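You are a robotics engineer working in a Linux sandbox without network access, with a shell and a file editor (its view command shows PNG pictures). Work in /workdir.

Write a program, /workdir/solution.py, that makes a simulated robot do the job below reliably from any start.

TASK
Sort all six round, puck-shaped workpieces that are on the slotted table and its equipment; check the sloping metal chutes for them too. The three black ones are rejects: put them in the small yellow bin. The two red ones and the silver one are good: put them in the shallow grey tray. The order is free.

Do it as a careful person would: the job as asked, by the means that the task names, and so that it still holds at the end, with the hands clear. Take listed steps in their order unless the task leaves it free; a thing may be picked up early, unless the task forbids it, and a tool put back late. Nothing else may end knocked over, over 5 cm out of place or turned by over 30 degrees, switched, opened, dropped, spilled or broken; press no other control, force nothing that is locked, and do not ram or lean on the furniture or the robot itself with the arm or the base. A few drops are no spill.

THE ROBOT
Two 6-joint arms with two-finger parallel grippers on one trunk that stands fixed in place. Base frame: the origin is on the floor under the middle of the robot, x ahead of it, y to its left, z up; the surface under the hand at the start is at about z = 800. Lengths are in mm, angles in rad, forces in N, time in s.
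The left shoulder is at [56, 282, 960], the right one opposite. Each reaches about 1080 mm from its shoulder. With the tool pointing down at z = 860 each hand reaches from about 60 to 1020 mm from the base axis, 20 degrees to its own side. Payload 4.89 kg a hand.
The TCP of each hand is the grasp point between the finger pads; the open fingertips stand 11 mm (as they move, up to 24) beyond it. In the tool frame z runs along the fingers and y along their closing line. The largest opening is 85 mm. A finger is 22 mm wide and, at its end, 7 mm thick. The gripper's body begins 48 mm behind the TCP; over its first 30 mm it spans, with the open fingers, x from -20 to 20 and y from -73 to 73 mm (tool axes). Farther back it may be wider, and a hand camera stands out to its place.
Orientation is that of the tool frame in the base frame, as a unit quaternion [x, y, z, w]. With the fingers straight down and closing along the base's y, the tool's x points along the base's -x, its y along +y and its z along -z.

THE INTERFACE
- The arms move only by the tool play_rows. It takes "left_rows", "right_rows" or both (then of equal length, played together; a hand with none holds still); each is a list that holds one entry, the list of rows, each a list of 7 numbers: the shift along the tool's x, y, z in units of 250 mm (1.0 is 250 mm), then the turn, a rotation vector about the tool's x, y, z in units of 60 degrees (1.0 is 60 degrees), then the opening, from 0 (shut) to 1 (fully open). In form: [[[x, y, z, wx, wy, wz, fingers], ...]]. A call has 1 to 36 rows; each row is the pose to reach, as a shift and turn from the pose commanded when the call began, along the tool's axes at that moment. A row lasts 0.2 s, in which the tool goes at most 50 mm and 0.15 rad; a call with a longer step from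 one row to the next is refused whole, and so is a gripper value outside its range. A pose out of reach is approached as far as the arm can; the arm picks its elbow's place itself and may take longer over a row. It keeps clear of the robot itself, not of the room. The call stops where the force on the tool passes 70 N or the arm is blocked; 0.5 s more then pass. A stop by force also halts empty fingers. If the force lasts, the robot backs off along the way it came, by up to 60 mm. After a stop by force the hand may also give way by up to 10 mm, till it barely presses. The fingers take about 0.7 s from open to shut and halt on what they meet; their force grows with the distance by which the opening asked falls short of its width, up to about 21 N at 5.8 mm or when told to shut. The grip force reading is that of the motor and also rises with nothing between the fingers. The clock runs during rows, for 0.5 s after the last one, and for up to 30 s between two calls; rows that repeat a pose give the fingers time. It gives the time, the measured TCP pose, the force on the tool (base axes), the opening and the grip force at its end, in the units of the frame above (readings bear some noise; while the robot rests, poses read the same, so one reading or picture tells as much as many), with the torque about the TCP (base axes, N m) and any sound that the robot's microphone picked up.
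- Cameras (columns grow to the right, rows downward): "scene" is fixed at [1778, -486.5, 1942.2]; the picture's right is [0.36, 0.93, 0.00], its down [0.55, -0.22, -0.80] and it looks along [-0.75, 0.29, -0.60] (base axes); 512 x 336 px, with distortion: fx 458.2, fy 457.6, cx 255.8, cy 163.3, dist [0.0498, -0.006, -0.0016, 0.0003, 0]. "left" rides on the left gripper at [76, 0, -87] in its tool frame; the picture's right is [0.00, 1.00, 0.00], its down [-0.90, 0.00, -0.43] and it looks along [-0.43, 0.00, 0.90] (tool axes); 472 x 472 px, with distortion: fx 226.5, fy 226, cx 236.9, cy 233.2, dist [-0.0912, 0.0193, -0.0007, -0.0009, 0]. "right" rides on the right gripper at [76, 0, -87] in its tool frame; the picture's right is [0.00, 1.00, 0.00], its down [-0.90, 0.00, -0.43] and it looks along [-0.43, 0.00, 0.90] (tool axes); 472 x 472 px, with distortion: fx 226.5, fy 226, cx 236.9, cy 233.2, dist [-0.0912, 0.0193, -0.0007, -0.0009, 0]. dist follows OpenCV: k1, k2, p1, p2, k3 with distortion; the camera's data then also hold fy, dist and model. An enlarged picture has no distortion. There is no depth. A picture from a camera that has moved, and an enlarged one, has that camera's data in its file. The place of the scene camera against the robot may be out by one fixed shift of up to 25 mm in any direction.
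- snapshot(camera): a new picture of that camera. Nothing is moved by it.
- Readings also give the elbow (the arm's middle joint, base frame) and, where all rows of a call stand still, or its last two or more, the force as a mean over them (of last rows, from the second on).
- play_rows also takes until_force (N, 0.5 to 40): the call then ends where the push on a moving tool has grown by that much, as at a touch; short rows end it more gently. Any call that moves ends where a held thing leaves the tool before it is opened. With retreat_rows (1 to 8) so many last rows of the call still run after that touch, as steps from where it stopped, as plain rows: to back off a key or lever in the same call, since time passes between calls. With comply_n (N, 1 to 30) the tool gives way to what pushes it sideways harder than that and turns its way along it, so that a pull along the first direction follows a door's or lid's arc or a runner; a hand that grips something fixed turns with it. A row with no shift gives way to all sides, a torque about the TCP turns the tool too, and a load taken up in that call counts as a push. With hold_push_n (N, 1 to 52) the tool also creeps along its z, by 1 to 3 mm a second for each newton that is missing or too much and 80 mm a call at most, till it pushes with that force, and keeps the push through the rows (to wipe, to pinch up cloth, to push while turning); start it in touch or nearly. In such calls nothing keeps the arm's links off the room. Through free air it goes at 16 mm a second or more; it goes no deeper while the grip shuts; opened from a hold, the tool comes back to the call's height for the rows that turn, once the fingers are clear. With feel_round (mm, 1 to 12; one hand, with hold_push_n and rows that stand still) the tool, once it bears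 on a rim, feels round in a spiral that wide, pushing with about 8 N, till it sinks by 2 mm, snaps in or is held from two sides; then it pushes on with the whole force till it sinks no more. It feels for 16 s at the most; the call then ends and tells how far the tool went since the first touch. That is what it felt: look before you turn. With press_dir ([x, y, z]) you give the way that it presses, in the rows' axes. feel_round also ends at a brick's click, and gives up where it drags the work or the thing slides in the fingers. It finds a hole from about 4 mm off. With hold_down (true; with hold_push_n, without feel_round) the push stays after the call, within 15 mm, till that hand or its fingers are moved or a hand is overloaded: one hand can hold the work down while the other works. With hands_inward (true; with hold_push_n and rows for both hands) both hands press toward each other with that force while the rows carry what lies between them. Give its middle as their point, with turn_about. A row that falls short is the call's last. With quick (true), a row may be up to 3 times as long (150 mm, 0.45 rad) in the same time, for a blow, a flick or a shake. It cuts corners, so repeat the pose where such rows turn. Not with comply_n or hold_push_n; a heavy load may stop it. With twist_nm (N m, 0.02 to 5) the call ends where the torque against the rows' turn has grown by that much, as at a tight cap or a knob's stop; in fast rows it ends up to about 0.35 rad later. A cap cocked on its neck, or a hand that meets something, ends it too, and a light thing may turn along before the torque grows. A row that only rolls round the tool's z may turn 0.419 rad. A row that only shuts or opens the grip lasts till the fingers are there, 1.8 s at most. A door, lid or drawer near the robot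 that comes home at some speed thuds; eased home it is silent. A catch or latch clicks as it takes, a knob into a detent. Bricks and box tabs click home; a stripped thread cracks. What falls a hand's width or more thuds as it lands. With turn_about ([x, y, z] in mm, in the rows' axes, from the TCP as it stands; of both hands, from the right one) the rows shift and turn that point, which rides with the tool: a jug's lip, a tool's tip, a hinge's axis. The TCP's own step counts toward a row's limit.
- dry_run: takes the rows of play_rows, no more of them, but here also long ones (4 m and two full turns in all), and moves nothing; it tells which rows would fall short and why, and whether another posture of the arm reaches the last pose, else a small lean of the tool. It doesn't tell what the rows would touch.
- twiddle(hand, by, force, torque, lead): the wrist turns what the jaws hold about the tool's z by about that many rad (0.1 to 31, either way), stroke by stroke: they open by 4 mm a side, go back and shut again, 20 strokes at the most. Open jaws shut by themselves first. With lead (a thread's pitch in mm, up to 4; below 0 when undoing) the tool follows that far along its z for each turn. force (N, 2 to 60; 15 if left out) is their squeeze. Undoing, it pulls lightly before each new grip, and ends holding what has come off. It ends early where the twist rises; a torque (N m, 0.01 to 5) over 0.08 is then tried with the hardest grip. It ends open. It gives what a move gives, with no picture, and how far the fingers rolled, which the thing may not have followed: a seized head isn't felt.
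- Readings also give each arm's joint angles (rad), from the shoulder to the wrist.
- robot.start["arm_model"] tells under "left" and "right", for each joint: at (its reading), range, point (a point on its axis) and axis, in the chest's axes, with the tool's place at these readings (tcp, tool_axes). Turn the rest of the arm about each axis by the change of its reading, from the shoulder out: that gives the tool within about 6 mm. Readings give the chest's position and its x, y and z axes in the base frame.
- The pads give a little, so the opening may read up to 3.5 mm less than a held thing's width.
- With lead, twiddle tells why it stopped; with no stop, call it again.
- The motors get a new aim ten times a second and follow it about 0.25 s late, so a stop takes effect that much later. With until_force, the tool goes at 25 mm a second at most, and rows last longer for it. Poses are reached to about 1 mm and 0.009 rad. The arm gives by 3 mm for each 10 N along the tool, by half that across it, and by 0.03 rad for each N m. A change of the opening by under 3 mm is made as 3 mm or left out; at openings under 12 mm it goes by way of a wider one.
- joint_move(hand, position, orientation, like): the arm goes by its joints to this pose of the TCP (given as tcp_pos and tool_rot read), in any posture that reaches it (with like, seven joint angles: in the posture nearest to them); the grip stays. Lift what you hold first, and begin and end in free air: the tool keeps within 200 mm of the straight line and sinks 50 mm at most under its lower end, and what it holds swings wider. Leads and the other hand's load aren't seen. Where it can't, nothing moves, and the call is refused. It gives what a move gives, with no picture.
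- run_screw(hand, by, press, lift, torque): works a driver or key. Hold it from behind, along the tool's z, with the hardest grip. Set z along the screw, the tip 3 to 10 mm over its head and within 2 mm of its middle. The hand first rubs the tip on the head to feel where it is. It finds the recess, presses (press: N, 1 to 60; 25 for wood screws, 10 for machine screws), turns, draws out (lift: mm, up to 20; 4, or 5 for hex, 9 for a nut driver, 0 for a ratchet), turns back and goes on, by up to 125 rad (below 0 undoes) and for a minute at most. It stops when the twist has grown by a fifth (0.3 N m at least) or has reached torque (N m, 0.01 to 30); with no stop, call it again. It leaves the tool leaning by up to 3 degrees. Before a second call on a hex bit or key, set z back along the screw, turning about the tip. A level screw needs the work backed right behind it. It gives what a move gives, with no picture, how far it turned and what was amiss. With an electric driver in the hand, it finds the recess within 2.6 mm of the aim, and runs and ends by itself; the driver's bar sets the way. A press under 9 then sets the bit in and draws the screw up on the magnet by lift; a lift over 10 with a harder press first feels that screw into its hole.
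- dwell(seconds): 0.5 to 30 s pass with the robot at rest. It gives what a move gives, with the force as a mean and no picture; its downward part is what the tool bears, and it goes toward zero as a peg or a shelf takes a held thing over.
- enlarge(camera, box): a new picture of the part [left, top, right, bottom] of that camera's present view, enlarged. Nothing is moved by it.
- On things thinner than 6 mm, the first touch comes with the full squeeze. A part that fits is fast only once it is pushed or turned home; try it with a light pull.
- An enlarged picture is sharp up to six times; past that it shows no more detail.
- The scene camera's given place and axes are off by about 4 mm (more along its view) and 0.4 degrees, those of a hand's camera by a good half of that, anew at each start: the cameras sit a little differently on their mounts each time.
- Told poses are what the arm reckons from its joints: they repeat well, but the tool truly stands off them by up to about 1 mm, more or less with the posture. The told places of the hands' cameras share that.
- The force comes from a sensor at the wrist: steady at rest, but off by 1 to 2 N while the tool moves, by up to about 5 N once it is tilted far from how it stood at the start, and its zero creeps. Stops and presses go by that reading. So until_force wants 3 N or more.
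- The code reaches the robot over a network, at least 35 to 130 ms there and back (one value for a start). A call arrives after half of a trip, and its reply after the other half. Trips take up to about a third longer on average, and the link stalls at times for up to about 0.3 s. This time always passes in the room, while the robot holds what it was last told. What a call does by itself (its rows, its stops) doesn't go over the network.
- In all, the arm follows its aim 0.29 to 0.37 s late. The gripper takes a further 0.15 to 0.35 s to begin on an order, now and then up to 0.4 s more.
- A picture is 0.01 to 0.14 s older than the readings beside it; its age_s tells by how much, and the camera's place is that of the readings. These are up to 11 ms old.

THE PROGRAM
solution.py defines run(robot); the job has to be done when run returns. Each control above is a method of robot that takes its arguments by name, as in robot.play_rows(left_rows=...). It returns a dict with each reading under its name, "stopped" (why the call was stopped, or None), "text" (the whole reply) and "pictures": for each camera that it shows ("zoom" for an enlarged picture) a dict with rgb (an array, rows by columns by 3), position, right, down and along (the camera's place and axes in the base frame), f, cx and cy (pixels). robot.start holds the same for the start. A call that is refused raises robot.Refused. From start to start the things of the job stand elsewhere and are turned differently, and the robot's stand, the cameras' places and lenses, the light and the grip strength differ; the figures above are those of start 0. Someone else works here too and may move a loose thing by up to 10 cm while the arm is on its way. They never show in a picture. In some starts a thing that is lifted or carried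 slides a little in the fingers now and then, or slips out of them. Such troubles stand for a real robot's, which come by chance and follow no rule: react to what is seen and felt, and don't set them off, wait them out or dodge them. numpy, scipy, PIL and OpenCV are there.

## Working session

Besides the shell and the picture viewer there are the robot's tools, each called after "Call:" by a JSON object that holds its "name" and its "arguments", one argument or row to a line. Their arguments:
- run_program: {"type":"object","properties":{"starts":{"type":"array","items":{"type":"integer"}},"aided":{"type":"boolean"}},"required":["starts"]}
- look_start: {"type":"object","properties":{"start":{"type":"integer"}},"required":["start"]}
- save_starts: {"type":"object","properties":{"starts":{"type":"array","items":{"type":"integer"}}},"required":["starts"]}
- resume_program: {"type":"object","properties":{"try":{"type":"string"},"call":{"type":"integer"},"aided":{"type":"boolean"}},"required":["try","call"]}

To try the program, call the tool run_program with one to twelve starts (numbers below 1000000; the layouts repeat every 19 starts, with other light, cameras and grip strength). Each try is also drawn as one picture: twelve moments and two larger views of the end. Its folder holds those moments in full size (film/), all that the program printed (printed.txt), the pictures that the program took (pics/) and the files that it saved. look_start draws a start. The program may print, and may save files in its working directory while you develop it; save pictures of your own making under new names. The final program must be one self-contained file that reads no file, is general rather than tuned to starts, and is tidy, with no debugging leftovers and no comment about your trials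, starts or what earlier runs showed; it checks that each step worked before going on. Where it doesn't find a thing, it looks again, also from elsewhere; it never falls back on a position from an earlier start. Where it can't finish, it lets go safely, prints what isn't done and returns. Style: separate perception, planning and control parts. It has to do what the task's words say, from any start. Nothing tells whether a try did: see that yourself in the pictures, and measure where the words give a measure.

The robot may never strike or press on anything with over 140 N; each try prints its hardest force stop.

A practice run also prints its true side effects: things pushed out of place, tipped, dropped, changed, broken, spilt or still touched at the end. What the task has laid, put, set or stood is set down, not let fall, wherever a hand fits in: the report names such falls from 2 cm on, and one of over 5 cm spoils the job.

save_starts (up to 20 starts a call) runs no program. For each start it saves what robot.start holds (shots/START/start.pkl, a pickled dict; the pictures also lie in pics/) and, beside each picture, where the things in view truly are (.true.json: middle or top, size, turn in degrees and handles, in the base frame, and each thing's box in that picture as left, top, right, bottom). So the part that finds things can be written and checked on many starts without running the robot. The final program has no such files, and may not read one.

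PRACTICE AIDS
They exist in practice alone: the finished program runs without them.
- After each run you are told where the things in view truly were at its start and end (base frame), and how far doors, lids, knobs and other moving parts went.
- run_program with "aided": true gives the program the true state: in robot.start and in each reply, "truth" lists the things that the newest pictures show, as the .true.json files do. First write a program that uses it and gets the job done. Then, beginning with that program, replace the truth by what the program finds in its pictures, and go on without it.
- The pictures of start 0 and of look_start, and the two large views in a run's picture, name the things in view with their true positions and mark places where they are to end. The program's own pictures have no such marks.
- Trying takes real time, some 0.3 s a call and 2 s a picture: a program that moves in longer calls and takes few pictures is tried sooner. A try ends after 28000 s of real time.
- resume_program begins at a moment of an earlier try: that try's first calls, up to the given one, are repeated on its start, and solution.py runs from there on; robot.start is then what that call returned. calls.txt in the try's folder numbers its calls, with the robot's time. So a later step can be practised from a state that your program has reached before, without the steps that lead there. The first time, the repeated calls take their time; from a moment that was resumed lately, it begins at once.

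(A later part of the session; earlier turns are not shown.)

View /workdir/dev/v1.png

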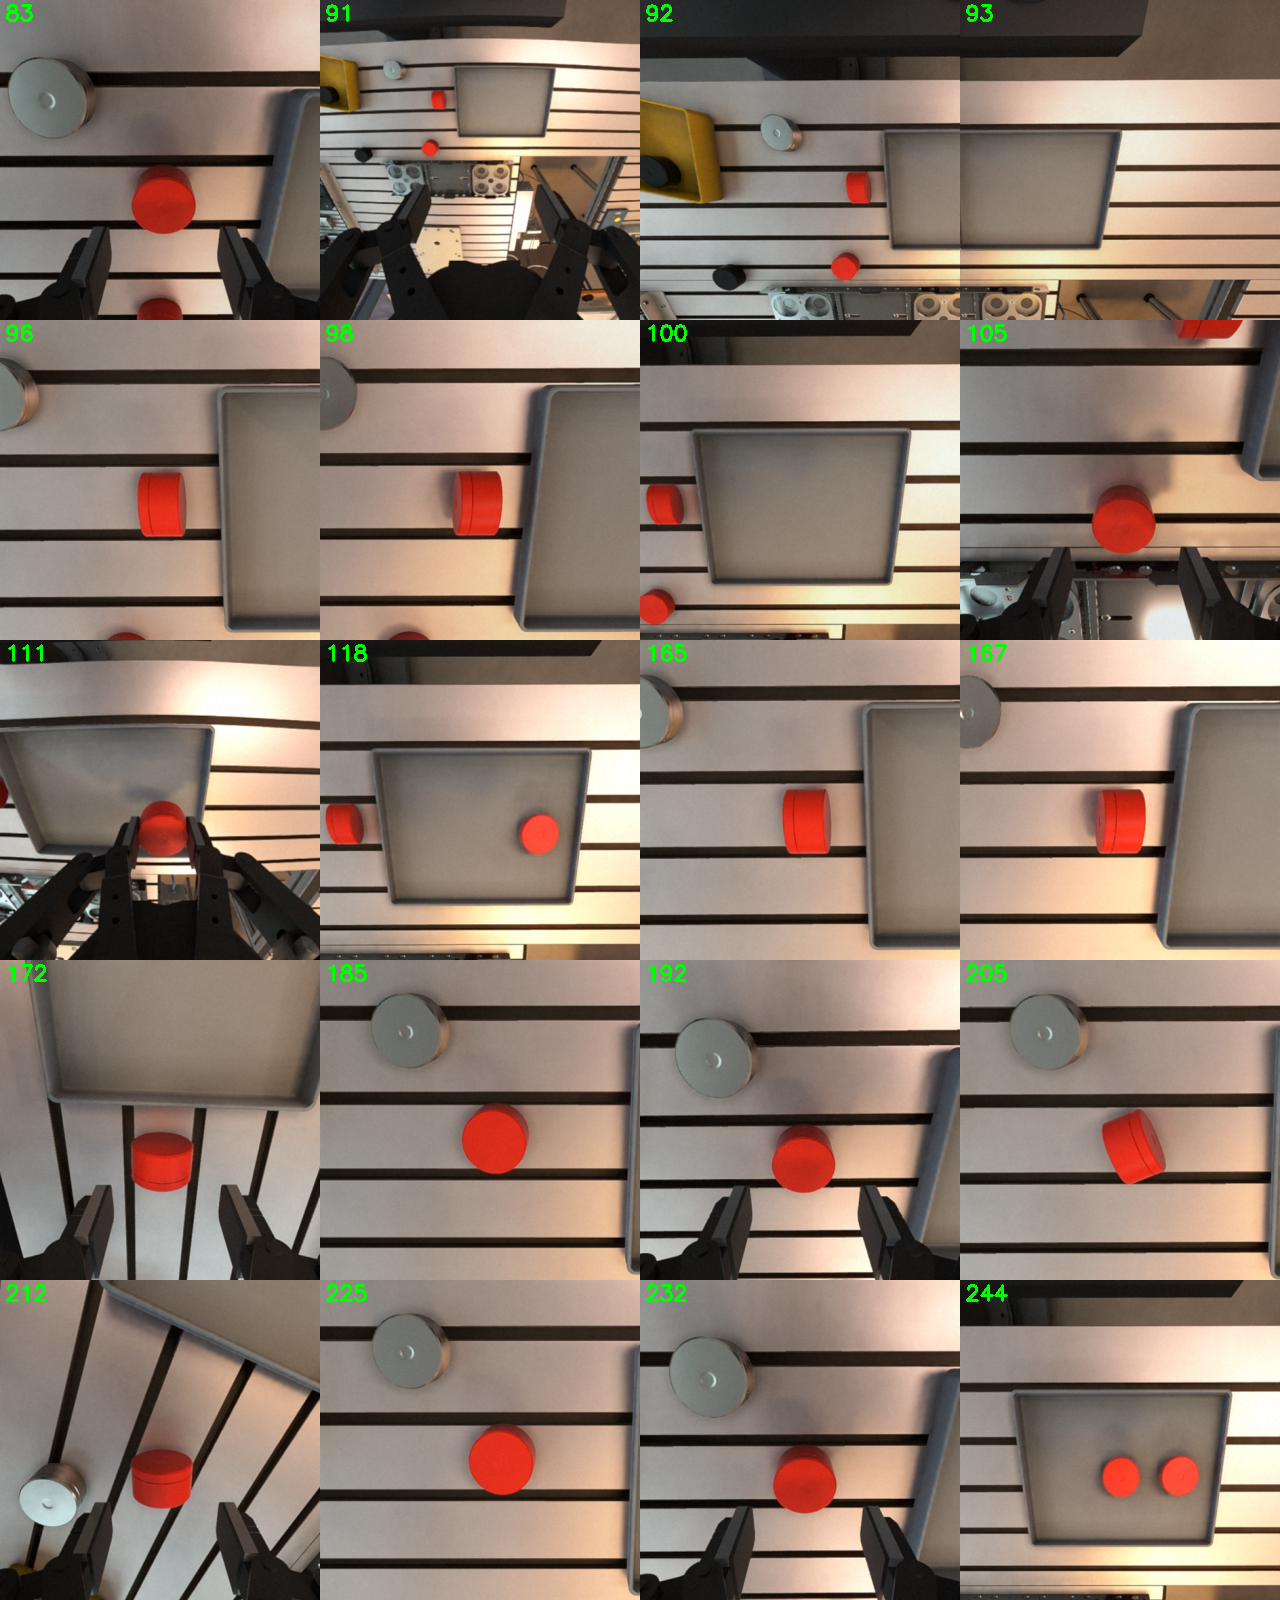

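Call:
{"name": "run_program", "arguments": {
  "starts": [2029,2030,2031,2032,2014,2015,2021,2025,2026,2036,2042,2038]
}}

```text
start 2029: the program ran to its end; ended at 331 s after 160 calls; force stops 0; side effects: none; picture: runs/025_start2029/film.png
truly, at the start (base frame, mm): black workpiece middle [236.0, -33.0, 811.0], turned -138.0 degrees; yellow reject tray middle [401.0, -187.0, 820.0], turned -155.0 degrees; black workpiece middle [822.0, -231.0, 843.0], turned -90.0 degrees; black workpiece middle [822.0, -273.0, 852.0], turned -90.0 degrees; red workpiece middle [458.0, 212.0, 812.0], turned 17.0 degrees; grey stock tray top [340.0, 313.0, 803.0], turned -90.0 degrees; red workpiece middle [374.0, 119.0, 812.0], turned 44.0 degrees; silver workpiece middle [460.0, -30.0, 812.0], turned 60.0 degrees; near arm forearm middle [558.0, -387.0, 950.0], turned to 48.0 degrees (shut -30.0, open 60.0); near arm upper link middle [615.0, -397.0, 957.0], turned to 0.0 degrees (shut -12.0, open 40.0); near arm turret middle [626.0, -384.0, 871.0], turned to 0.0 degrees (shut -110.0, open 12.0); steel pallet three middle [550.0, 110.0, 810.0], turned -90.0 degrees; near arm wrist middle [488.0, -387.0, 866.0], turned to 2.0 degrees (shut -60.0, open 70.0); steel pallet two middle [550.0, 358.0, 810.0], turned -90.0 degrees; near arm right jaw middle [450.0, -369.0, 818.0], slid to -0.0 (shut -4.0, open 17.0); near arm left jaw middle [450.0, -405.0, 818.0], slid to -0.0 (shut -4.0, open 17.0)
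truly, at the end (base frame, mm): black workpiece middle [400.0, -217.0, 815.0], turned 158.0 degrees; yellow reject tray middle [401.0, -187.0, 820.0], turned -155.0 degrees; black workpiece middle [379.0, -174.0, 815.0], turned -67.0 degrees; black workpiece middle [425.0, -177.0, 815.0], turned -61.0 degrees; red workpiece middle [342.0, 308.0, 816.0], turned 18.0 degrees; grey stock tray top [340.0, 313.0, 803.0], turned -90.0 degrees; red workpiece middle [341.0, 372.0, 816.0], turned 45.0 degrees; silver workpiece middle [320.0, 247.0, 816.0], turned 60.0 degrees; near arm forearm middle [558.0, -387.0, 950.0], turned to 48.0 degrees (shut -30.0, open 60.0); near arm wrist middle [488.0, -387.0, 866.0], turned to 2.0 degrees (shut -60.0, open 70.0); near arm left jaw middle [450.0, -405.0, 818.0], slid to -0.0 (shut -4.0, open 17.0); near arm right jaw middle [450.0, -369.0, 818.0], slid to -0.0 (shut -4.0, open 17.0); near arm upper link middle [615.0, -397.0, 957.0], turned to 0.0 degrees (shut -12.0, open 40.0); steel pallet two middle [550.0, 358.0, 810.0], turned -90.0 degrees; red air valve middle [415.0, -419.0, 751.0], turned to 0.0 degrees (shut 0.0, open 90.0); grey stock tray middle [340.0, 313.0, 811.0], turned -90.0 degrees
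truly, parts that move: near arm forearm turns from -30 (shut) to 60 (open) degrees: 48 at the start, 48 to 48 on the way, 48 at the end; near arm upper link turns from -12 (shut) to 40 (open) degrees: 0 at the start, 0 to 0 on the way, 0 at the end; near arm turret turns from -110 (shut) to 12 (open) degrees: 0 at the start, 0 to 0 on the way, 0 at the end; near arm wrist turns from -60 (shut) to 70 (open) degrees: 2 at the start, 2 to 2 on the way, 2 at the end; near arm right jaw slides from -4 (shut) to 17 (open) mm: -0 at the start, -0 to -0 on the way, -0 at the end; near arm left jaw slides from -4 (shut) to 17 (open) mm: -0 at the start, -0 to -0 on the way, -0 at the end; red air valve turns from 0 (shut) to 90 (open) degrees: 0 at the start, 0 to 0 on the way, 0 at the end; far arm upper link turns from -12 (shut) to 40 (open) degrees: 0 at the start, 0 to 0 on the way, 0 at the end
All six workpieces are sorted.

start 2030: the program ran to its end; ended at 282 s after 144 calls; force stops 0; side effects: none; picture: runs/025_start2030/film.png
truly, at the start (base frame, mm): black workpiece middle [343.0, 283.0, 811.0], turned -97.0 degrees; yellow reject tray middle [410.0, -87.0, 820.0], turned 55.0 degrees; black workpiece middle [872.0, -181.0, 843.0], turned -90.0 degrees; black workpiece middle [872.0, -223.0, 852.0], turned -90.0 degrees; red workpiece middle [414.0, 67.0, 812.0], turned 0.0 degrees; grey stock tray top [390.0, 466.0, 803.0], turned -90.0 degrees; red workpiece middle [470.0, 145.0, 812.0], turned -165.0 degrees; silver workpiece middle [328.0, 128.0, 812.0], turned -46.0 degrees; near arm forearm middle [608.0, -337.0, 950.0], turned to 48.0 degrees (shut -30.0, open 60.0); near arm upper link middle [665.0, -347.0, 957.0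], turned to 0.0 degrees (shut -12.0, open 40.0); steel pallet two middle [600.0, 408.0, 810.0], turned -90.0 degrees; near arm wrist middle [538.0, -337.0, 866.0], turned to 2.0 degrees (shut -60.0, open 70.0); near arm turret middle [676.0, -334.0, 871.0], turned to 0.0 degrees (shut -110.0, open 12.0); near arm right jaw middle [500.0, -319.0, 818.0], slid to -0.0 (shut -4.0, open 17.0); near arm left jaw middle [500.0, -355.0, 818.0], slid to -0.0 (shut -4.0, open 17.0); steel pallet three middle [600.0, 160.0, 810.0], turned -90.0 degrees
truly, at the end (base frame, mm): black workpiece middle [384.0, -86.0, 815.0], turned -108.0 degrees; yellow reject tray middle [410.0, -87.0, 820.0], turned 55.0 degrees; black workpiece middle [424.0, -114.0, 815.0], turned -37.0 degrees; black workpiece middle [428.0, -61.0, 815.0], turned -28.0 degrees; red workpiece middle [392.0, 468.0, 816.0], turned 0.0 degrees; grey stock tray top [390.0, 466.0, 803.0], turned -90.0 degrees; red workpiece middle [391.0, 532.0, 816.0], turned -165.0 degrees; silver workpiece middle [391.0, 403.0, 816.0], turned -46.0 degrees; grey stock tray middle [390.0, 466.0, 811.0], turned -90.0 degrees; near arm wrist middle [538.0, -337.0, 866.0], turned to 2.0 degrees (shut -60.0, open 70.0); near arm forearm middle [608.0, -337.0, 950.0], turned to 48.0 degrees (shut -30.0, open 60.0); near arm left jaw middle [500.0, -355.0, 818.0], slid to -0.0 (shut -4.0, open 17.0); steel pallet two middle [600.0, 408.0, 810.0], turned -90.0 degrees; near arm right jaw middle [500.0, -319.0, 818.0], slid to -0.0 (shut -4.0, open 17.0); red air valve middle [465.0, -369.0, 751.0], turned to 0.0 degrees (shut 0.0, open 90.0); near arm upper link middle [665.0, -347.0, 957.0], turned to 0.0 degrees (shut -12.0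, open 40.0)
truly, parts that move: near arm forearm turns from -30 (shut) to 60 (open) degrees: 48 at the start, 48 to 48 on the way, 48 at the end; near arm upper link turns from -12 (shut) to 40 (open) degrees: 0 at the start, 0 to 0 on the way, 0 at the end; near arm wrist turns from -60 (shut) to 70 (open) degrees: 2 at the start, 2 to 2 on the way, 2 at the end; near arm turret turns from -110 (shut) to 12 (open) degrees: 0 at the start, 0 to 0 on the way, 0 at the end; near arm right jaw slides from -4 (shut) to 17 (open) mm: -0 at the start, -0 to -0 on the way, -0 at the end; near arm left jaw slides from -4 (shut) to 17 (open) mm: -0 at the start, -0 to -0 on the way, -0 at the end; red air valve turns from 0 (shut) to 90 (open) degrees: 0 at the start, 0 to 0 on the way, 0 at the end; far arm upper link turns from -12 (shut) to 40 (open) degrees: 0 at the start, 0 to 0 on the way, 0 at the end
All six workpieces are sorted.

start 2031: the program ran to its end; ended at 311 s after 157 calls; force stops 0; side effects: none; picture: runs/025_start2031/film.png
truly, at the start (base frame, mm): black workpiece middle [479.0, 120.0, 811.0], turned -92.0 degrees; yellow reject tray middle [314.0, -20.0, 820.0], turned -145.0 degrees; black workpiece middle [872.0, -131.0, 843.0], turned -90.0 degrees; black workpiece middle [872.0, -173.0, 852.0], turned -90.0 degrees; red workpiece middle [389.0, 131.0, 812.0], turned 92.0 degrees; grey stock tray top [390.0, 290.0, 803.0], turned -90.0 degrees; red workpiece middle [512.0, 2.0, 812.0], turned -18.0 degrees; silver workpiece middle [495.0, -104.0, 812.0], turned -11.0 degrees; near arm forearm middle [608.0, -287.0, 950.0], turned to 48.0 degrees (shut -30.0, open 60.0); near arm upper link middle [665.0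, -297.0, 957.0], turned to 0.0 degrees (shut -12.0, open 40.0); near arm turret middle [676.0, -284.0, 871.0], turned to 0.0 degrees (shut -110.0, open 12.0); near arm wrist middle [538.0, -287.0, 866.0], turned to 2.0 degrees (shut -60.0, open 70.0); steel pallet three middle [600.0, 210.0, 810.0], turned -90.0 degrees; near arm left jaw middle [500.0, -305.0, 818.0], slid to -0.0 (shut -4.0, open 17.0); near arm right jaw middle [500.0, -269.0, 818.0], slid to -0.0 (shut -4.0, open 17.0); grey stock tray middle [390.0, 290.0, 811.0], turned -90.0 degrees
truly, at the end (base frame, mm): black workpiece middle [289.0, -9.0, 815.0], turned 165.0 degrees; yellow reject tray middle [314.0, -20.0, 820.0], turned -145.0 degrees; black workpiece middle [319.0, -53.0, 815.0], turned -57.0 degrees; black workpiece middle [338.0, -7.0, 815.0], turned -50.0 degrees; red workpiece middle [390.0, 226.0, 816.0], turned 20.0 degrees; grey stock tray top [390.0, 290.0, 803.0], turned -90.0 degrees; red workpiece middle [392.0, 289.0, 816.0], turned -18.0 degrees; silver workpiece middle [394.0, 354.0, 816.0], turned -7.0 degrees; steel pallet two middle [600.0, 458.0, 810.0], turned -90.0 degrees; near arm wrist middle [538.0, -287.0, 866.0], turned to 2.0 degrees (shut -60.0, open 70.0); near arm forearm middle [608.0, -287.0, 950.0], turned to 48.0 degrees (shut -30.0, open 60.0); near arm left jaw middle [500.0, -305.0, 818.0], slid to -0.0 (shut -4.0, open 17.0); near arm right jaw middle [500.0, -269.0, 818.0], slid to -0.0 (shut -4.0, open 17.0); grey stock tray middle [390.0, 290.0, 811.0], turned -90.0 degrees; red air valve middle [465.0, -319.0, 751.0], turned to 0.0 degrees (shut 0.0, open 90.0); near arm upper link middle [665.0, -297.0, 957.0], turned to 0.0 degrees (shut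 -12.0, open 40.0)
truly, parts that move: near arm forearm turns from -30 (shut) to 60 (open) degrees: 48 at the start, 48 to 48 on the way, 48 at the end; near arm upper link turns from -12 (shut) to 40 (open) degrees: 0 at the start, 0 to 0 on the way, 0 at the end; near arm turret turns from -110 (shut) to 12 (open) degrees: 0 at the start, 0 to 0 on the way, 0 at the end; near arm wrist turns from -60 (shut) to 70 (open) degrees: 2 at the start, 2 to 2 on the way, 2 at the end; near arm left jaw slides from -4 (shut) to 17 (open) mm: -0 at the start, -0 to -0 on the way, -0 at the end; near arm right jaw slides from -4 (shut) to 17 (open) mm: -0 at the start, -0 to -0 on the way, -0 at the end; red air valve turns from 0 (shut) to 90 (open) degrees: 0 at the start, 0 to 0 on the way, 0 at the end; far arm upper link turns from -12 (shut) to 40 (open) degrees: 0 at the start, 0 to 0 on the way, 0 at the end
All six workpieces are sorted.

start 2032: the program ran to its end; ended at 299 s after 143 calls; force stops 0; side effects: none; picture: runs/025_start2032/film.png
truly, at the start (base frame, mm): black workpiece middle [414.0, 43.0, 811.0], turned -71.0 degrees; yellow reject tray middle [364.0, -60.0, 820.0], turned 5.0 degrees; black workpiece middle [822.0, -231.0, 843.0], turned -90.0 degrees; black workpiece middle [822.0, -273.0, 852.0], turned -90.0 degrees; red workpiece middle [241.0, 116.0, 812.0], turned 103.0 degrees; grey stock tray top [340.0, 322.0, 803.0], turned -90.0 degrees; red workpiece middle [242.0, -102.0, 812.0], turned 0.0 degrees; silver workpiece middle [351.0, 62.0, 812.0], turned -166.0 degrees; near arm forearm middle [558.0, -387.0, 950.0], turned to 48.0 degrees (shut -30.0, open 60.0); near arm upper link middle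 [615.0, -397.0, 957.0], turned to 0.0 degrees (shut -12.0, open 40.0); steel pallet two middle [550.0, 358.0, 810.0], turned -90.0 degrees; near arm turret middle [626.0, -384.0, 871.0], turned to 0.0 degrees (shut -110.0, open 12.0); near arm wrist middle [488.0, -387.0, 866.0], turned to 2.0 degrees (shut -60.0, open 70.0); steel pallet three middle [550.0, 110.0, 810.0], turned -90.0 degrees; near arm right jaw middle [450.0, -369.0, 818.0], slid to -0.0 (shut -4.0, open 17.0); near arm left jaw middle [450.0, -405.0, 818.0], slid to -0.0 (shut -4.0, open 17.0)
truly, at the end (base frame, mm): black workpiece middle [348.0, -42.0, 815.0], turned -84.0 degrees; yellow reject tray middle [364.0, -60.0, 820.0], turned 5.0 degrees; black workpiece middle [352.0, -90.0, 815.0], turned -87.0 degrees; black workpiece middle [393.0, -58.0, 815.0], turned -85.0 degrees; red workpiece middle [339.0, 323.0, 816.0], turned 103.0 degrees; grey stock tray top [340.0, 322.0, 803.0], turned -90.0 degrees; red workpiece middle [342.0, 387.0, 816.0], turned -1.0 degrees; silver workpiece middle [340.0, 258.0, 816.0], turned -167.0 degrees; near arm forearm middle [558.0, -387.0, 950.0], turned to 48.0 degrees (shut -30.0, open 60.0); near arm wrist middle [488.0, -387.0, 866.0], turned to 2.0 degrees (shut -60.0, open 70.0); near arm left jaw middle [450.0, -405.0, 818.0], slid to -0.0 (shut -4.0, open 17.0); near arm right jaw middle [450.0, -369.0, 818.0], slid to -0.0 (shut -4.0, open 17.0); near arm upper link middle [615.0, -397.0, 957.0], turned to 0.0 degrees (shut -12.0, open 40.0); steel pallet two middle [550.0, 358.0, 810.0], turned -90.0 degrees; red air valve middle [415.0, -419.0, 751.0], turned to 0.0 degrees (shut 0.0, open 90.0); grey stock tray middle [340.0, 322.0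, 811.0], turned -90.0 degrees
truly, parts that move: near arm forearm turns from -30 (shut) to 60 (open) degrees: 48 at the start, 48 to 48 on the way, 48 at the end; near arm upper link turns from -12 (shut) to 40 (open) degrees: 0 at the start, 0 to 0 on the way, 0 at the end; near arm turret turns from -110 (shut) to 12 (open) degrees: 0 at the start, 0 to 0 on the way, 0 at the end; near arm wrist turns from -60 (shut) to 70 (open) degrees: 2 at the start, 2 to 2 on the way, 2 at the end; near arm right jaw slides from -4 (shut) to 17 (open) mm: -0 at the start, -0 to -0 on the way, -0 at the end; near arm left jaw slides from -4 (shut) to 17 (open) mm: -0 at the start, -0 to -0 on the way, -0 at the end; red air valve turns from 0 (shut) to 90 (open) degrees: 0 at the start, 0 to 0 on the way, 0 at the end; far arm upper link turns from -12 (shut) to 40 (open) degrees: 0 at the start, 0 to 0 on the way, 0 at the end
All six workpieces are sorted.

start 2014: the program ran to its end; ended at 304 s after 147 calls; force stops 0; side effects: none; picture: runs/025_start2014/film.png
truly, at the start (base frame, mm): black workpiece middle [229.0, 204.0, 811.0], turned -54.0 degrees; yellow reject tray middle [361.0, -191.0, 820.0], turned -126.0 degrees; black workpiece middle [822.0, -231.0, 843.0], turned -90.0 degrees; black workpiece middle [822.0, -273.0, 852.0], turned -90.0 degrees; red workpiece middle [236.0, 34.0, 812.0], turned 94.0 degrees; grey stock tray top [340.0, 374.0, 803.0], turned -90.0 degrees; red workpiece middle [412.0, -6.0, 812.0], turned 51.0 degrees; silver workpiece middle [295.0, 222.0, 812.0], turned 176.0 degrees; near arm forearm middle [558.0, -387.0, 950.0], turned to 48.0 degrees (shut -30.0, open 60.0); near arm upper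 link middle [615.0, -397.0, 957.0], turned to 0.0 degrees (shut -12.0, open 40.0); steel pallet two middle [550.0, 358.0, 810.0], turned -90.0 degrees; near arm turret middle [626.0, -384.0, 871.0], turned to 0.0 degrees (shut -110.0, open 12.0); near arm wrist middle [488.0, -387.0, 866.0], turned to 2.0 degrees (shut -60.0, open 70.0); steel pallet three middle [550.0, 110.0, 810.0], turned -90.0 degrees; near arm right jaw middle [450.0, -369.0, 818.0], slid to -0.0 (shut -4.0, open 17.0); near arm left jaw middle [450.0, -405.0, 818.0], slid to -0.0 (shut -4.0, open 17.0)
truly, at the end (base frame, mm): black workpiece middle [336.0, -188.0, 815.0], turned -70.0 degrees; yellow reject tray middle [361.0, -191.0, 820.0], turned -126.0 degrees; black workpiece middle [374.0, -215.0, 815.0], turned -38.0 degrees; black workpiece middle [379.0, -168.0, 815.0], turned -35.0 degrees; red workpiece middle [341.0, 437.0, 816.0], turned 93.0 degrees; grey stock tray top [340.0, 374.0, 803.0], turned -90.0 degrees; red workpiece middle [339.0, 308.0, 816.0], turned 51.0 degrees; silver workpiece middle [343.0, 373.0, 816.0], turned 92.0 degrees; near arm forearm middle [558.0, -387.0, 950.0], turned to 48.0 degrees (shut -30.0, open 60.0); near arm wrist middle [488.0, -387.0, 866.0], turned to 2.0 degrees (shut -60.0, open 70.0); near arm left jaw middle [450.0, -405.0, 818.0], slid to -0.0 (shut -4.0, open 17.0); near arm right jaw middle [450.0, -369.0, 818.0], slid to -0.0 (shut -4.0, open 17.0); near arm upper link middle [615.0, -397.0, 957.0], turned to 0.0 degrees (shut -12.0, open 40.0); grey stock tray middle [340.0, 374.0, 811.0], turned -90.0 degrees; steel pallet two middle [550.0, 358.0, 810.0], turned -90.0 degrees; red air valve middle [415.0, -419.0, 751.0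], turned to 0.0 degrees (shut 0.0, open 90.0)
truly, parts that move: near arm forearm turns from -30 (shut) to 60 (open) degrees: 48 at the start, 48 to 48 on the way, 48 at the end; near arm upper link turns from -12 (shut) to 40 (open) degrees: 0 at the start, 0 to 0 on the way, 0 at the end; near arm turret turns from -110 (shut) to 12 (open) degrees: 0 at the start, 0 to 0 on the way, 0 at the end; near arm wrist turns from -60 (shut) to 70 (open) degrees: 2 at the start, 2 to 2 on the way, 2 at the end; near arm right jaw slides from -4 (shut) to 17 (open) mm: -0 at the start, -0 to -0 on the way, -0 at the end; near arm left jaw slides from -4 (shut) to 17 (open) mm: -0 at the start, -0 to -0 on the way, -0 at the end; red air valve turns from 0 (shut) to 90 (open) degrees: 0 at the start, 0 to 0 on the way, 0 at the end; far arm upper link turns from -12 (shut) to 40 (open) degrees: 0 at the start, 0 to 0 on the way, 0 at the end
All six workpieces are sorted.

start 2015: the program ran to its end; ended at 292 s after 152 calls; force stops 0; side effects: none; picture: runs/025_start2015/film.png
truly, at the start (base frame, mm): black workpiece middle [298.0, 81.0, 811.0], turned -50.0 degrees; yellow reject tray middle [420.0, -172.0, 820.0], turned -99.0 degrees; black workpiece middle [822.0, -181.0, 843.0], turned -90.0 degrees; black workpiece middle [822.0, -223.0, 852.0], turned -90.0 degrees; red workpiece middle [461.0, 49.0, 812.0], turned -25.0 degrees; grey stock tray top [340.0, 250.0, 803.0], turned -90.0 degrees; red workpiece middle [347.0, -4.0, 812.0], turned 169.0 degrees; silver workpiece middle [266.0, -74.0, 812.0], turned 119.0 degrees; near arm forearm middle [558.0, -337.0, 950.0], turned to 48.0 degrees (shut -30.0, open 60.0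); near arm upper link middle [615.0, -347.0, 957.0], turned to 0.0 degrees (shut -12.0, open 40.0); steel pallet three middle [550.0, 160.0, 810.0], turned -90.0 degrees; near arm wrist middle [488.0, -337.0, 866.0], turned to 2.0 degrees (shut -60.0, open 70.0); near arm turret middle [626.0, -334.0, 871.0], turned to 0.0 degrees (shut -110.0, open 12.0); near arm right jaw middle [450.0, -319.0, 818.0], slid to -0.0 (shut -4.0, open 17.0); near arm left jaw middle [450.0, -355.0, 818.0], slid to -0.0 (shut -4.0, open 17.0); grey stock tray middle [340.0, 250.0, 811.0], turned -90.0 degrees
truly, at the end (base frame, mm): black workpiece middle [443.0, -190.0, 815.0], turned -6.0 degrees; yellow reject tray middle [420.0, -172.0, 820.0], turned -99.0 degrees; black workpiece middle [397.0, -183.0, 815.0], turned -11.0 degrees; black workpiece middle [424.0, -143.0, 815.0], turned -4.0 degrees; red workpiece middle [338.0, 248.0, 816.0], turned -23.0 degrees; grey stock tray top [340.0, 250.0, 803.0], turned -90.0 degrees; red workpiece middle [339.0, 312.0, 816.0], turned 169.0 degrees; silver workpiece middle [341.0, 184.0, 816.0], turned 119.0 degrees; near arm forearm middle [558.0, -337.0, 950.0], turned to 48.0 degrees (shut -30.0, open 60.0); near arm wrist middle [488.0, -337.0, 866.0], turned to 2.0 degrees (shut -60.0, open 70.0); near arm left jaw middle [450.0, -355.0, 818.0], slid to -0.0 (shut -4.0, open 17.0); steel pallet two middle [550.0, 408.0, 810.0], turned -90.0 degrees; near arm right jaw middle [450.0, -319.0, 818.0], slid to -0.0 (shut -4.0, open 17.0); near arm upper link middle [615.0, -347.0, 957.0], turned to 0.0 degrees (shut -12.0, open 40.0); red air valve middle [415.0, -369.0, 751.0], turned to 0.0 degrees (shut 0.0, open 90.0); near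 arm turret middle [626.0, -334.0, 871.0], turned to 0.0 degrees (shut -110.0, open 12.0)
truly, parts that move: near arm forearm turns from -30 (shut) to 60 (open) degrees: 48 at the start, 48 to 48 on the way, 48 at the end; near arm upper link turns from -12 (shut) to 40 (open) degrees: 0 at the start, 0 to 0 on the way, 0 at the end; near arm wrist turns from -60 (shut) to 70 (open) degrees: 2 at the start, 2 to 2 on the way, 2 at the end; near arm turret turns from -110 (shut) to 12 (open) degrees: 0 at the start, 0 to 0 on the way, 0 at the end; near arm right jaw slides from -4 (shut) to 17 (open) mm: -0 at the start, -0 to -0 on the way, -0 at the end; near arm left jaw slides from -4 (shut) to 17 (open) mm: -0 at the start, -0 to -0 on the way, -0 at the end; red air valve turns from 0 (shut) to 90 (open) degrees: 0 at the start, 0 to 0 on the way, 0 at the end; far arm upper link turns from -12 (shut) to 40 (open) degrees: 0 at the start, 0 to 0 on the way, 0 at the end
All six workpieces are sorted.

start 2021: the program ran to its end; ended at 282 s after 144 calls; force stops 0; side effects: none; picture: runs/025_start2021/film.png
truly, at the start (base frame, mm): black workpiece middle [499.0, 278.0, 811.0], turned 47.0 degrees; yellow reject tray middle [479.0, -64.0, 820.0], turned 98.0 degrees; black workpiece middle [872.0, -181.0, 843.0], turned -90.0 degrees; black workpiece middle [872.0, -223.0, 852.0], turned -90.0 degrees; red workpiece middle [328.0, 103.0, 812.0], turned -120.0 degrees; grey stock tray top [356.0, 300.0, 803.0], turned -90.0 degrees; red workpiece middle [481.0, 166.0, 812.0], turned 84.0 degrees; silver workpiece middle [433.0, 100.0, 812.0], turned -93.0 degrees; near arm forearm middle [608.0, -337.0, 950.0], turned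 to 48.0 degrees (shut -30.0, open 60.0); near arm upper link middle [665.0, -347.0, 957.0], turned to 0.0 degrees (shut -12.0, open 40.0); near arm turret middle [676.0, -334.0, 871.0], turned to 0.0 degrees (shut -110.0, open 12.0); near arm wrist middle [538.0, -337.0, 866.0], turned to 2.0 degrees (shut -60.0, open 70.0); near arm right jaw middle [500.0, -319.0, 818.0], slid to -0.0 (shut -4.0, open 17.0); near arm left jaw middle [500.0, -355.0, 818.0], slid to -0.0 (shut -4.0, open 17.0); steel pallet two middle [600.0, 408.0, 810.0], turned -90.0 degrees; steel pallet three middle [600.0, 160.0, 810.0], turned -90.0 degrees
truly, at the end (base frame, mm): black workpiece middle [500.0, -49.0, 815.0], turned 55.0 degrees; yellow reject tray middle [479.0, -64.0, 820.0], turned 98.0 degrees; black workpiece middle [454.0, -54.0, 815.0], turned 6.0 degrees; black workpiece middle [480.0, -94.0, 815.0], turned -177.0 degrees; red workpiece middle [357.0, 235.0, 816.0], turned -119.0 degrees; grey stock tray top [356.0, 300.0, 803.0], turned -90.0 degrees; red workpiece middle [356.0, 362.0, 816.0], turned 84.0 degrees; silver workpiece middle [359.0, 300.0, 816.0], turned -93.0 degrees; near arm wrist middle [538.0, -337.0, 866.0], turned to 2.0 degrees (shut -60.0, open 70.0); near arm forearm middle [608.0, -337.0, 950.0], turned to 48.0 degrees (shut -30.0, open 60.0); near arm left jaw middle [500.0, -355.0, 818.0], slid to -0.0 (shut -4.0, open 17.0); steel pallet two middle [600.0, 408.0, 810.0], turned -90.0 degrees; near arm right jaw middle [500.0, -319.0, 818.0], slid to -0.0 (shut -4.0, open 17.0); red air valve middle [465.0, -369.0, 751.0], turned to 0.0 degrees (shut 0.0, open 90.0); near arm upper link middle [665.0, -347.0, 957.0], turned to 0.0 degrees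 (shut -12.0, open 40.0); grey stock tray middle [356.0, 300.0, 811.0], turned -90.0 degrees
truly, parts that move: near arm forearm turns from -30 (shut) to 60 (open) degrees: 48 at the start, 48 to 48 on the way, 48 at the end; near arm upper link turns from -12 (shut) to 40 (open) degrees: 0 at the start, 0 to 0 on the way, 0 at the end; near arm turret turns from -110 (shut) to 12 (open) degrees: 0 at the start, 0 to 0 on the way, 0 at the end; near arm wrist turns from -60 (shut) to 70 (open) degrees: 2 at the start, 2 to 2 on the way, 2 at the end; near arm right jaw slides from -4 (shut) to 17 (open) mm: -0 at the start, -0 to -0 on the way, -0 at the end; near arm left jaw slides from -4 (shut) to 17 (open) mm: -0 at the start, -0 to -0 on the way, -0 at the end; red air valve turns from 0 (shut) to 90 (open) degrees: 0 at the start, 0 to 0 on the way, 0 at the end; far arm upper link turns from -12 (shut) to 40 (open) degrees: 0 at the start, 0 to 0 on the way, 0 at the end
All six workpieces are sorted.

start 2025: the program ran to its end; ended at 289 s after 145 calls; force stops 0; side effects: none; picture: runs/025_start2025/film.png
truly, at the start (base frame, mm): black workpiece middle [471.0, 282.0, 811.0], turned -172.0 degrees; yellow reject tray middle [396.0, -83.0, 820.0], turned 86.0 degrees; black workpiece middle [822.0, -181.0, 843.0], turned -90.0 degrees; black workpiece middle [822.0, -223.0, 852.0], turned -90.0 degrees; red workpiece middle [320.0, 179.0, 812.0], turned 90.0 degrees; grey stock tray top [340.0, 388.0, 803.0], turned -90.0 degrees; red workpiece middle [431.0, 142.0, 812.0], turned 163.0 degrees; silver workpiece middle [245.0, -11.0, 812.0], turned 19.0 degrees; near arm forearm middle [558.0, -337.0, 950.0],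 turned to 48.0 degrees (shut -30.0, open 60.0); near arm upper link middle [615.0, -347.0, 957.0], turned to 0.0 degrees (shut -12.0, open 40.0); near arm wrist middle [488.0, -337.0, 866.0], turned to 2.0 degrees (shut -60.0, open 70.0); near arm turret middle [626.0, -334.0, 871.0], turned to 0.0 degrees (shut -110.0, open 12.0); steel pallet three middle [550.0, 160.0, 810.0], turned -90.0 degrees; near arm right jaw middle [450.0, -319.0, 818.0], slid to -0.0 (shut -4.0, open 17.0); steel pallet two middle [550.0, 408.0, 810.0], turned -90.0 degrees; near arm left jaw middle [450.0, -355.0, 818.0], slid to -0.0 (shut -4.0, open 17.0)
truly, at the end (base frame, mm): black workpiece middle [419.0, -71.0, 815.0], turned -176.0 degrees; yellow reject tray middle [396.0, -83.0, 820.0], turned 86.0 degrees; black workpiece middle [374.0, -67.0, 815.0], turned -6.0 degrees; black workpiece middle [390.0, -111.0, 815.0], turned -4.0 degrees; red workpiece middle [339.0, 388.0, 816.0], turned 89.0 degrees; grey stock tray top [340.0, 388.0, 803.0], turned -90.0 degrees; red workpiece middle [339.0, 324.0, 816.0], turned 163.0 degrees; silver workpiece middle [340.0, 452.0, 816.0], turned 19.0 degrees; near arm forearm middle [558.0, -337.0, 950.0], turned to 48.0 degrees (shut -30.0, open 60.0); near arm wrist middle [488.0, -337.0, 866.0], turned to 2.0 degrees (shut -60.0, open 70.0); near arm left jaw middle [450.0, -355.0, 818.0], slid to -0.0 (shut -4.0, open 17.0); steel pallet two middle [550.0, 408.0, 810.0], turned -90.0 degrees; near arm right jaw middle [450.0, -319.0, 818.0], slid to -0.0 (shut -4.0, open 17.0); near arm upper link middle [615.0, -347.0, 957.0], turned to 0.0 degrees (shut -12.0, open 40.0); grey stock tray middle [340.0, 388.0, 811.0], turned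 -90.0 degrees; red air valve middle [415.0, -369.0, 751.0], turned to 0.0 degrees (shut 0.0, open 90.0)
truly, parts that move: near arm forearm turns from -30 (shut) to 60 (open) degrees: 48 at the start, 48 to 48 on the way, 48 at the end; near arm upper link turns from -12 (shut) to 40 (open) degrees: 0 at the start, 0 to 0 on the way, 0 at the end; near arm wrist turns from -60 (shut) to 70 (open) degrees: 2 at the start, 2 to 2 on the way, 2 at the end; near arm turret turns from -110 (shut) to 12 (open) degrees: 0 at the start, 0 to 0 on the way, 0 at the end; near arm right jaw slides from -4 (shut) to 17 (open) mm: -0 at the start, -0 to -0 on the way, -0 at the end; near arm left jaw slides from -4 (shut) to 17 (open) mm: -0 at the start, -0 to -0 on the way, -0 at the end; red air valve turns from 0 (shut) to 90 (open) degrees: 0 at the start, 0 to 0 on the way, 0 at the end; far arm upper link turns from -12 (shut) to 40 (open) degrees: 0 at the start, 0 to 0 on the way, 0 at the end
All six workpieces are sorted.

start 2026: the program ran to its end; ended at 292 s after 148 calls; force stops 0; side effects: none; picture: runs/025_start2026/film.png
truly, at the start (base frame, mm): black workpiece middle [442.0, 7.0, 811.0], turned -104.0 degrees; yellow reject tray middle [314.0, -208.0, 820.0], turned -34.0 degrees; black workpiece middle [822.0, -231.0, 843.0], turned -90.0 degrees; black workpiece middle [822.0, -273.0, 852.0], turned -90.0 degrees; red workpiece middle [445.0, 202.0, 812.0], turned -161.0 degrees; grey stock tray top [298.0, 250.0, 803.0], turned -90.0 degrees; red workpiece middle [449.0, -199.0, 812.0], turned 103.0 degrees; silver workpiece middle [312.0, 67.0, 812.0], turned -14.0 degrees; near arm forearm middle [558.0,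 -387.0, 950.0], turned to 48.0 degrees (shut -30.0, open 60.0); near arm upper link middle [615.0, -397.0, 957.0], turned to 0.0 degrees (shut -12.0, open 40.0); steel pallet three middle [550.0, 110.0, 810.0], turned -90.0 degrees; near arm wrist middle [488.0, -387.0, 866.0], turned to 2.0 degrees (shut -60.0, open 70.0); near arm turret middle [626.0, -384.0, 871.0], turned to 0.0 degrees (shut -110.0, open 12.0); near arm right jaw middle [450.0, -369.0, 818.0], slid to -0.0 (shut -4.0, open 17.0); near arm left jaw middle [450.0, -405.0, 818.0], slid to -0.0 (shut -4.0, open 17.0); steel pallet two middle [550.0, 358.0, 810.0], turned -90.0 degrees
truly, at the end (base frame, mm): black workpiece middle [289.0, -220.0, 815.0], turned -47.0 degrees; yellow reject tray middle [314.0, -208.0, 820.0], turned -34.0 degrees; black workpiece middle [315.0, -179.0, 815.0], turned 54.0 degrees; black workpiece middle [336.0, -221.0, 815.0], turned -123.0 degrees; red workpiece middle [299.0, 248.0, 816.0], turned -161.0 degrees; grey stock tray top [298.0, 250.0, 803.0], turned -90.0 degrees; red workpiece middle [298.0, 182.0, 816.0], turned 102.0 degrees; silver workpiece middle [299.0, 310.0, 816.0], turned -14.0 degrees; near arm forearm middle [558.0, -387.0, 950.0], turned to 48.0 degrees (shut -30.0, open 60.0); near arm wrist middle [488.0, -387.0, 866.0], turned to 2.0 degrees (shut -60.0, open 70.0); near arm left jaw middle [450.0, -405.0, 818.0], slid to -0.0 (shut -4.0, open 17.0); near arm right jaw middle [450.0, -369.0, 818.0], slid to -0.0 (shut -4.0, open 17.0); near arm upper link middle [615.0, -397.0, 957.0], turned to 0.0 degrees (shut -12.0, open 40.0); steel pallet two middle [550.0, 358.0, 810.0], turned -90.0 degrees; red air valve middle [415.0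, -419.0, 751.0], turned to 0.0 degrees (shut 0.0, open 90.0); near arm turret middle [626.0, -384.0, 871.0], turned to 0.0 degrees (shut -110.0, open 12.0)
truly, parts that move: near arm forearm turns from -30 (shut) to 60 (open) degrees: 48 at the start, 48 to 48 on the way, 48 at the end; near arm upper link turns from -12 (shut) to 40 (open) degrees: 0 at the start, 0 to 0 on the way, 0 at the end; near arm wrist turns from -60 (shut) to 70 (open) degrees: 2 at the start, 2 to 2 on the way, 2 at the end; near arm turret turns from -110 (shut) to 12 (open) degrees: 0 at the start, 0 to 0 on the way, 0 at the end; near arm right jaw slides from -4 (shut) to 17 (open) mm: -0 at the start, -0 to -0 on the way, -0 at the end; near arm left jaw slides from -4 (shut) to 17 (open) mm: -0 at the start, -0 to -0 on the way, -0 at the end; red air valve turns from 0 (shut) to 90 (open) degrees: 0 at the start, 0 to 0 on the way, 0 at the end; far arm upper link turns from -12 (shut) to 40 (open) degrees: 0 at the start, 0 to 0 on the way, 0 at the end
All six workpieces are sorted.

start 2036: the program ran to its end; ended at 282 s after 145 calls; force stops 0; side effects: none; picture: runs/025_start2036/film.png
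truly, at the start (base frame, mm): black workpiece middle [356.0, 270.0, 811.0], turned -119.0 degrees; yellow reject tray middle [488.0, -5.0, 820.0], turned -141.0 degrees; black workpiece middle [872.0, -130.0, 843.0], turned -90.0 degrees; black workpiece middle [872.0, -173.0, 852.0], turned -90.0 degrees; red workpiece middle [298.0, 146.0, 812.0], turned 89.0 degrees; grey stock tray top [390.0, 501.0, 803.0], turned -90.0 degrees; red workpiece middle [477.0, 172.0, 812.0], turned 101.0 degrees; silver workpiece middle [365.0, -25.0, 812.0], turned -22.0 degrees; near arm forearm middle [608.0, -287.0, 950.0], turned to 48.0 degrees (shut -30.0, open 60.0); steel pallet three middle [600.0, 210.0, 810.0], turned -90.0 degrees; steel pallet two middle [600.0, 458.0, 810.0], turned -90.0 degrees; near arm upper link middle [665.0, -297.0, 957.0], turned to 0.0 degrees (shut -12.0, open 40.0); near arm wrist middle [538.0, -287.0, 866.0], turned to 2.0 degrees (shut -60.0, open 70.0); near arm right jaw middle [500.0, -269.0, 818.0], slid to -0.0 (shut -4.0, open 17.0); near arm left jaw middle [500.0, -305.0, 818.0], slid to -0.0 (shut -4.0, open 17.0); near arm turret middle [676.0, -283.0, 871.0], turned to 0.0 degrees (shut -110.0, open 12.0)
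truly, at the end (base frame, mm): black workpiece middle [461.0, 3.0, 815.0], turned -171.0 degrees; yellow reject tray middle [488.0, -5.0, 820.0], turned -141.0 degrees; black workpiece middle [495.0, -34.0, 815.0], turned -54.0 degrees; black workpiece middle [511.0, 11.0, 815.0], turned -46.0 degrees; red workpiece middle [391.0, 434.0, 816.0], turned 89.0 degrees; grey stock tray top [390.0, 501.0, 803.0], turned -90.0 degrees; red workpiece middle [392.0, 566.0, 816.0], turned 100.0 degrees; silver workpiece middle [392.0, 498.0, 816.0], turned -22.0 degrees; grey stock tray middle [390.0, 501.0, 811.0], turned -90.0 degrees; steel pallet two middle [600.0, 458.0, 810.0], turned -90.0 degrees; near arm wrist middle [538.0, -287.0, 866.0], turned to 2.0 degrees (shut -60.0, open 70.0); near arm forearm middle [608.0, -287.0, 950.0], turned to 48.0 degrees (shut -30.0, open 60.0); near arm left jaw middle [500.0, -305.0, 818.0], slid to -0.0 (shut -4.0, open 17.0); near arm right jaw middle [500.0, -269.0, 818.0], slid to -0.0 (shut -4.0, open 17.0); red air valve middle [465.0, -318.0, 751.0], turned to 0.0 degrees (shut 0.0, open 90.0); near arm upper link middle [665.0, -297.0, 957.0], turned to 0.0 degrees (shut -12.0, open 40.0)
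truly, parts that move: near arm forearm turns from -30 (shut) to 60 (open) degrees: 48 at the start, 48 to 48 on the way, 48 at the end; near arm upper link turns from -12 (shut) to 40 (open) degrees: 0 at the start, 0 to 0 on the way, 0 at the end; near arm wrist turns from -60 (shut) to 70 (open) degrees: 2 at the start, 2 to 2 on the way, 2 at the end; near arm right jaw slides from -4 (shut) to 17 (open) mm: -0 at the start, -0 to -0 on the way, -0 at the end; near arm left jaw slides from -4 (shut) to 17 (open) mm: -0 at the start, -0 to -0 on the way, -0 at the end; near arm turret turns from -110 (shut) to 12 (open) degrees: 0 at the start, 0 to 0 on the way, 0 at the end; red air valve turns from 0 (shut) to 90 (open) degrees: 0 at the start, 0 to 0 on the way, 0 at the end; far arm upper link turns from -12 (shut) to 40 (open) degrees: 0 at the start, 0 to 0 on the way, 0 at the end
All six workpieces are sorted.

start 2042: the program ran to its end; ended at 313 s after 158 calls; force stops 0; side effects: none; picture: runs/025_start2042/film.png
truly, at the start (base frame, mm): black workpiece middle [270.0, 216.0, 811.0], turned -117.0 degrees; yellow reject tray middle [365.0, -125.0, 820.0], turned -75.0 degrees; black workpiece middle [822.0, -231.0, 843.0], turned -90.0 degrees; black workpiece middle [822.0, -273.0, 852.0], turned -90.0 degrees; red workpiece middle [241.0, 35.0, 812.0], turned 179.0 degrees; grey stock tray top [340.0, 409.0, 803.0], turned -90.0 degrees; red workpiece middle [386.0, 85.0, 812.0], turned -137.0 degrees; silver workpiece middle [228.0, 135.0, 812.0], turned 124.0 degrees; near arm forearm middle [558.0, -387.0, 950.0], turned to 48.0 degrees (shut -30.0, open 60.0); near arm upper link middle [615.0, -397.0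, 957.0], turned to 0.0 degrees (shut -12.0, open 40.0); steel pallet two middle [550.0, 358.0, 810.0], turned -90.0 degrees; near arm wrist middle [488.0, -387.0, 866.0], turned to 2.0 degrees (shut -60.0, open 70.0); near arm turret middle [626.0, -384.0, 871.0], turned to 0.0 degrees (shut -110.0, open 12.0); near arm right jaw middle [450.0, -369.0, 818.0], slid to -0.0 (shut -4.0, open 17.0); steel pallet three middle [550.0, 110.0, 810.0], turned -90.0 degrees; near arm left jaw middle [450.0, -405.0, 818.0], slid to -0.0 (shut -4.0, open 17.0)
truly, at the end (base frame, mm): black workpiece middle [385.0, -105.0, 815.0], turned -86.0 degrees; yellow reject tray middle [365.0, -125.0, 820.0], turned -75.0 degrees; black workpiece middle [339.0, -118.0, 815.0], turned 13.0 degrees; black workpiece middle [371.0, -153.0, 815.0], turned -160.0 degrees; red workpiece middle [343.0, 409.0, 816.0], turned 175.0 degrees; grey stock tray top [340.0, 409.0, 803.0], turned -90.0 degrees; red workpiece middle [341.0, 346.0, 816.0], turned -130.0 degrees; silver workpiece middle [342.0, 474.0, 816.0], turned 124.0 degrees; near arm forearm middle [558.0, -387.0, 950.0], turned to 48.0 degrees (shut -30.0, open 60.0); near arm wrist middle [488.0, -387.0, 866.0], turned to 2.0 degrees (shut -60.0, open 70.0); near arm left jaw middle [450.0, -405.0, 818.0], slid to -0.0 (shut -4.0, open 17.0); near arm right jaw middle [450.0, -369.0, 818.0], slid to -0.0 (shut -4.0, open 17.0); near arm upper link middle [615.0, -397.0, 957.0], turned to 0.0 degrees (shut -12.0, open 40.0); grey stock tray middle [340.0, 409.0, 811.0], turned -90.0 degrees; steel pallet two middle [550.0, 358.0, 810.0], turned -90.0 degrees; red air valve middle [415.0, -419.0, 751.0], turned to 0.0 degrees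 (shut 0.0, open 90.0)
truly, parts that move: near arm forearm turns from -30 (shut) to 60 (open) degrees: 48 at the start, 48 to 48 on the way, 48 at the end; near arm upper link turns from -12 (shut) to 40 (open) degrees: 0 at the start, 0 to 0 on the way, 0 at the end; near arm wrist turns from -60 (shut) to 70 (open) degrees: 2 at the start, 2 to 2 on the way, 2 at the end; near arm turret turns from -110 (shut) to 12 (open) degrees: 0 at the start, 0 to 0 on the way, 0 at the end; near arm right jaw slides from -4 (shut) to 17 (open) mm: -0 at the start, -0 to -0 on the way, -0 at the end; near arm left jaw slides from -4 (shut) to 17 (open) mm: -0 at the start, -0 to -0 on the way, -0 at the end; red air valve turns from 0 (shut) to 90 (open) degrees: 0 at the start, 0 to 0 on the way, 0 at the end; far arm upper link turns from -12 (shut) to 40 (open) degrees: 0 at the start, 0 to 0 on the way, 0 at the end
All six workpieces are sorted.

start 2038: the program ran to its end; ended at 558 s after 263 calls; force stops 0; side effects: none; picture: runs/025_start2038/film.png
truly, at the start (base frame, mm): black workpiece middle [469.0, 49.0, 811.0], turned 152.0 degrees; yellow reject tray middle [282.0, 29.0, 820.0], turned -102.0 degrees; black workpiece middle [822.0, -181.0, 843.0], turned -90.0 degrees; black workpiece middle [822.0, -223.0, 852.0], turned -90.0 degrees; red workpiece middle [449.0, 247.0, 812.0], turned -148.0 degrees; grey stock tray top [340.0, 432.0, 803.0], turned -90.0 degrees; red workpiece middle [327.0, 250.0, 812.0], turned 138.0 degrees; silver workpiece middle [226.0, 230.0, 812.0], turned 102.0 degrees; steel pallet two middle [550.0, 408.0, 810.0], turned -90.0 degrees; near arm forearm middle [558.0, -337.0, 950.0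], turned to 48.0 degrees (shut -30.0, open 60.0); near arm upper link middle [615.0, -347.0, 957.0], turned to 0.0 degrees (shut -12.0, open 40.0); steel pallet three middle [550.0, 160.0, 810.0], turned -90.0 degrees; near arm turret middle [626.0, -334.0, 871.0], turned to 0.0 degrees (shut -110.0, open 12.0); grey stock tray middle [340.0, 432.0, 811.0], turned -90.0 degrees; near arm wrist middle [488.0, -337.0, 866.0], turned to 2.0 degrees (shut -60.0, open 70.0); near arm right jaw middle [450.0, -319.0, 818.0], slid to -0.0 (shut -4.0, open 17.0)
truly, at the end (base frame, mm): black workpiece middle [304.0, 10.0, 815.0], turned 140.0 degrees; yellow reject tray middle [282.0, 29.0, 820.0], turned -102.0 degrees; black workpiece middle [290.0, 57.0, 815.0], turned -50.0 degrees; black workpiece middle [257.0, 20.0, 815.0], turned -96.0 degrees; red workpiece middle [341.0, 429.0, 816.0], turned -148.0 degrees; grey stock tray top [340.0, 432.0, 803.0], turned -90.0 degrees; red workpiece middle [341.0, 494.0, 816.0], turned 138.0 degrees; silver workpiece middle [341.0, 365.0, 816.0], turned 103.0 degrees; near arm forearm middle [558.0, -337.0, 950.0], turned to 48.0 degrees (shut -30.0, open 60.0); near arm wrist middle [488.0, -337.0, 866.0], turned to 2.0 degrees (shut -60.0, open 70.0); near arm left jaw middle [450.0, -355.0, 818.0], slid to -0.0 (shut -4.0, open 17.0); grey stock tray middle [340.0, 432.0, 811.0], turned -90.0 degrees; steel pallet two middle [550.0, 408.0, 810.0], turned -90.0 degrees; near arm right jaw middle [450.0, -319.0, 818.0], slid to -0.0 (shut -4.0, open 17.0); near arm upper link middle [615.0, -347.0, 957.0], turned to 0.0 degrees (shut -12.0, open 40.0); red air valve middle [415.0, -369.0, 751.0], turned to 0.0 degrees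 (shut 0.0, open 90.0)
truly, parts that move: near arm forearm turns from -30 (shut) to 60 (open) degrees: 48 at the start, 48 to 48 on the way, 48 at the end; near arm upper link turns from -12 (shut) to 40 (open) degrees: 0 at the start, 0 to 0 on the way, 0 at the end; near arm turret turns from -110 (shut) to 12 (open) degrees: 0 at the start, 0 to 0 on the way, 0 at the end; near arm wrist turns from -60 (shut) to 70 (open) degrees: 2 at the start, 2 to 2 on the way, 2 at the end; near arm right jaw slides from -4 (shut) to 17 (open) mm: -0 at the start, -0 to -0 on the way, -0 at the end; near arm left jaw slides from -4 (shut) to 17 (open) mm: -0 at the start, -0 to -0 on the way, -0 at the end; red air valve turns from 0 (shut) to 90 (open) degrees: 0 at the start, 0 to 0 on the way, 0 at the end; far arm upper link turns from -12 (shut) to 40 (open) degrees: 0 at the start, 0 to 0 on the way, 0 at the end
All six workpieces are sorted.
```

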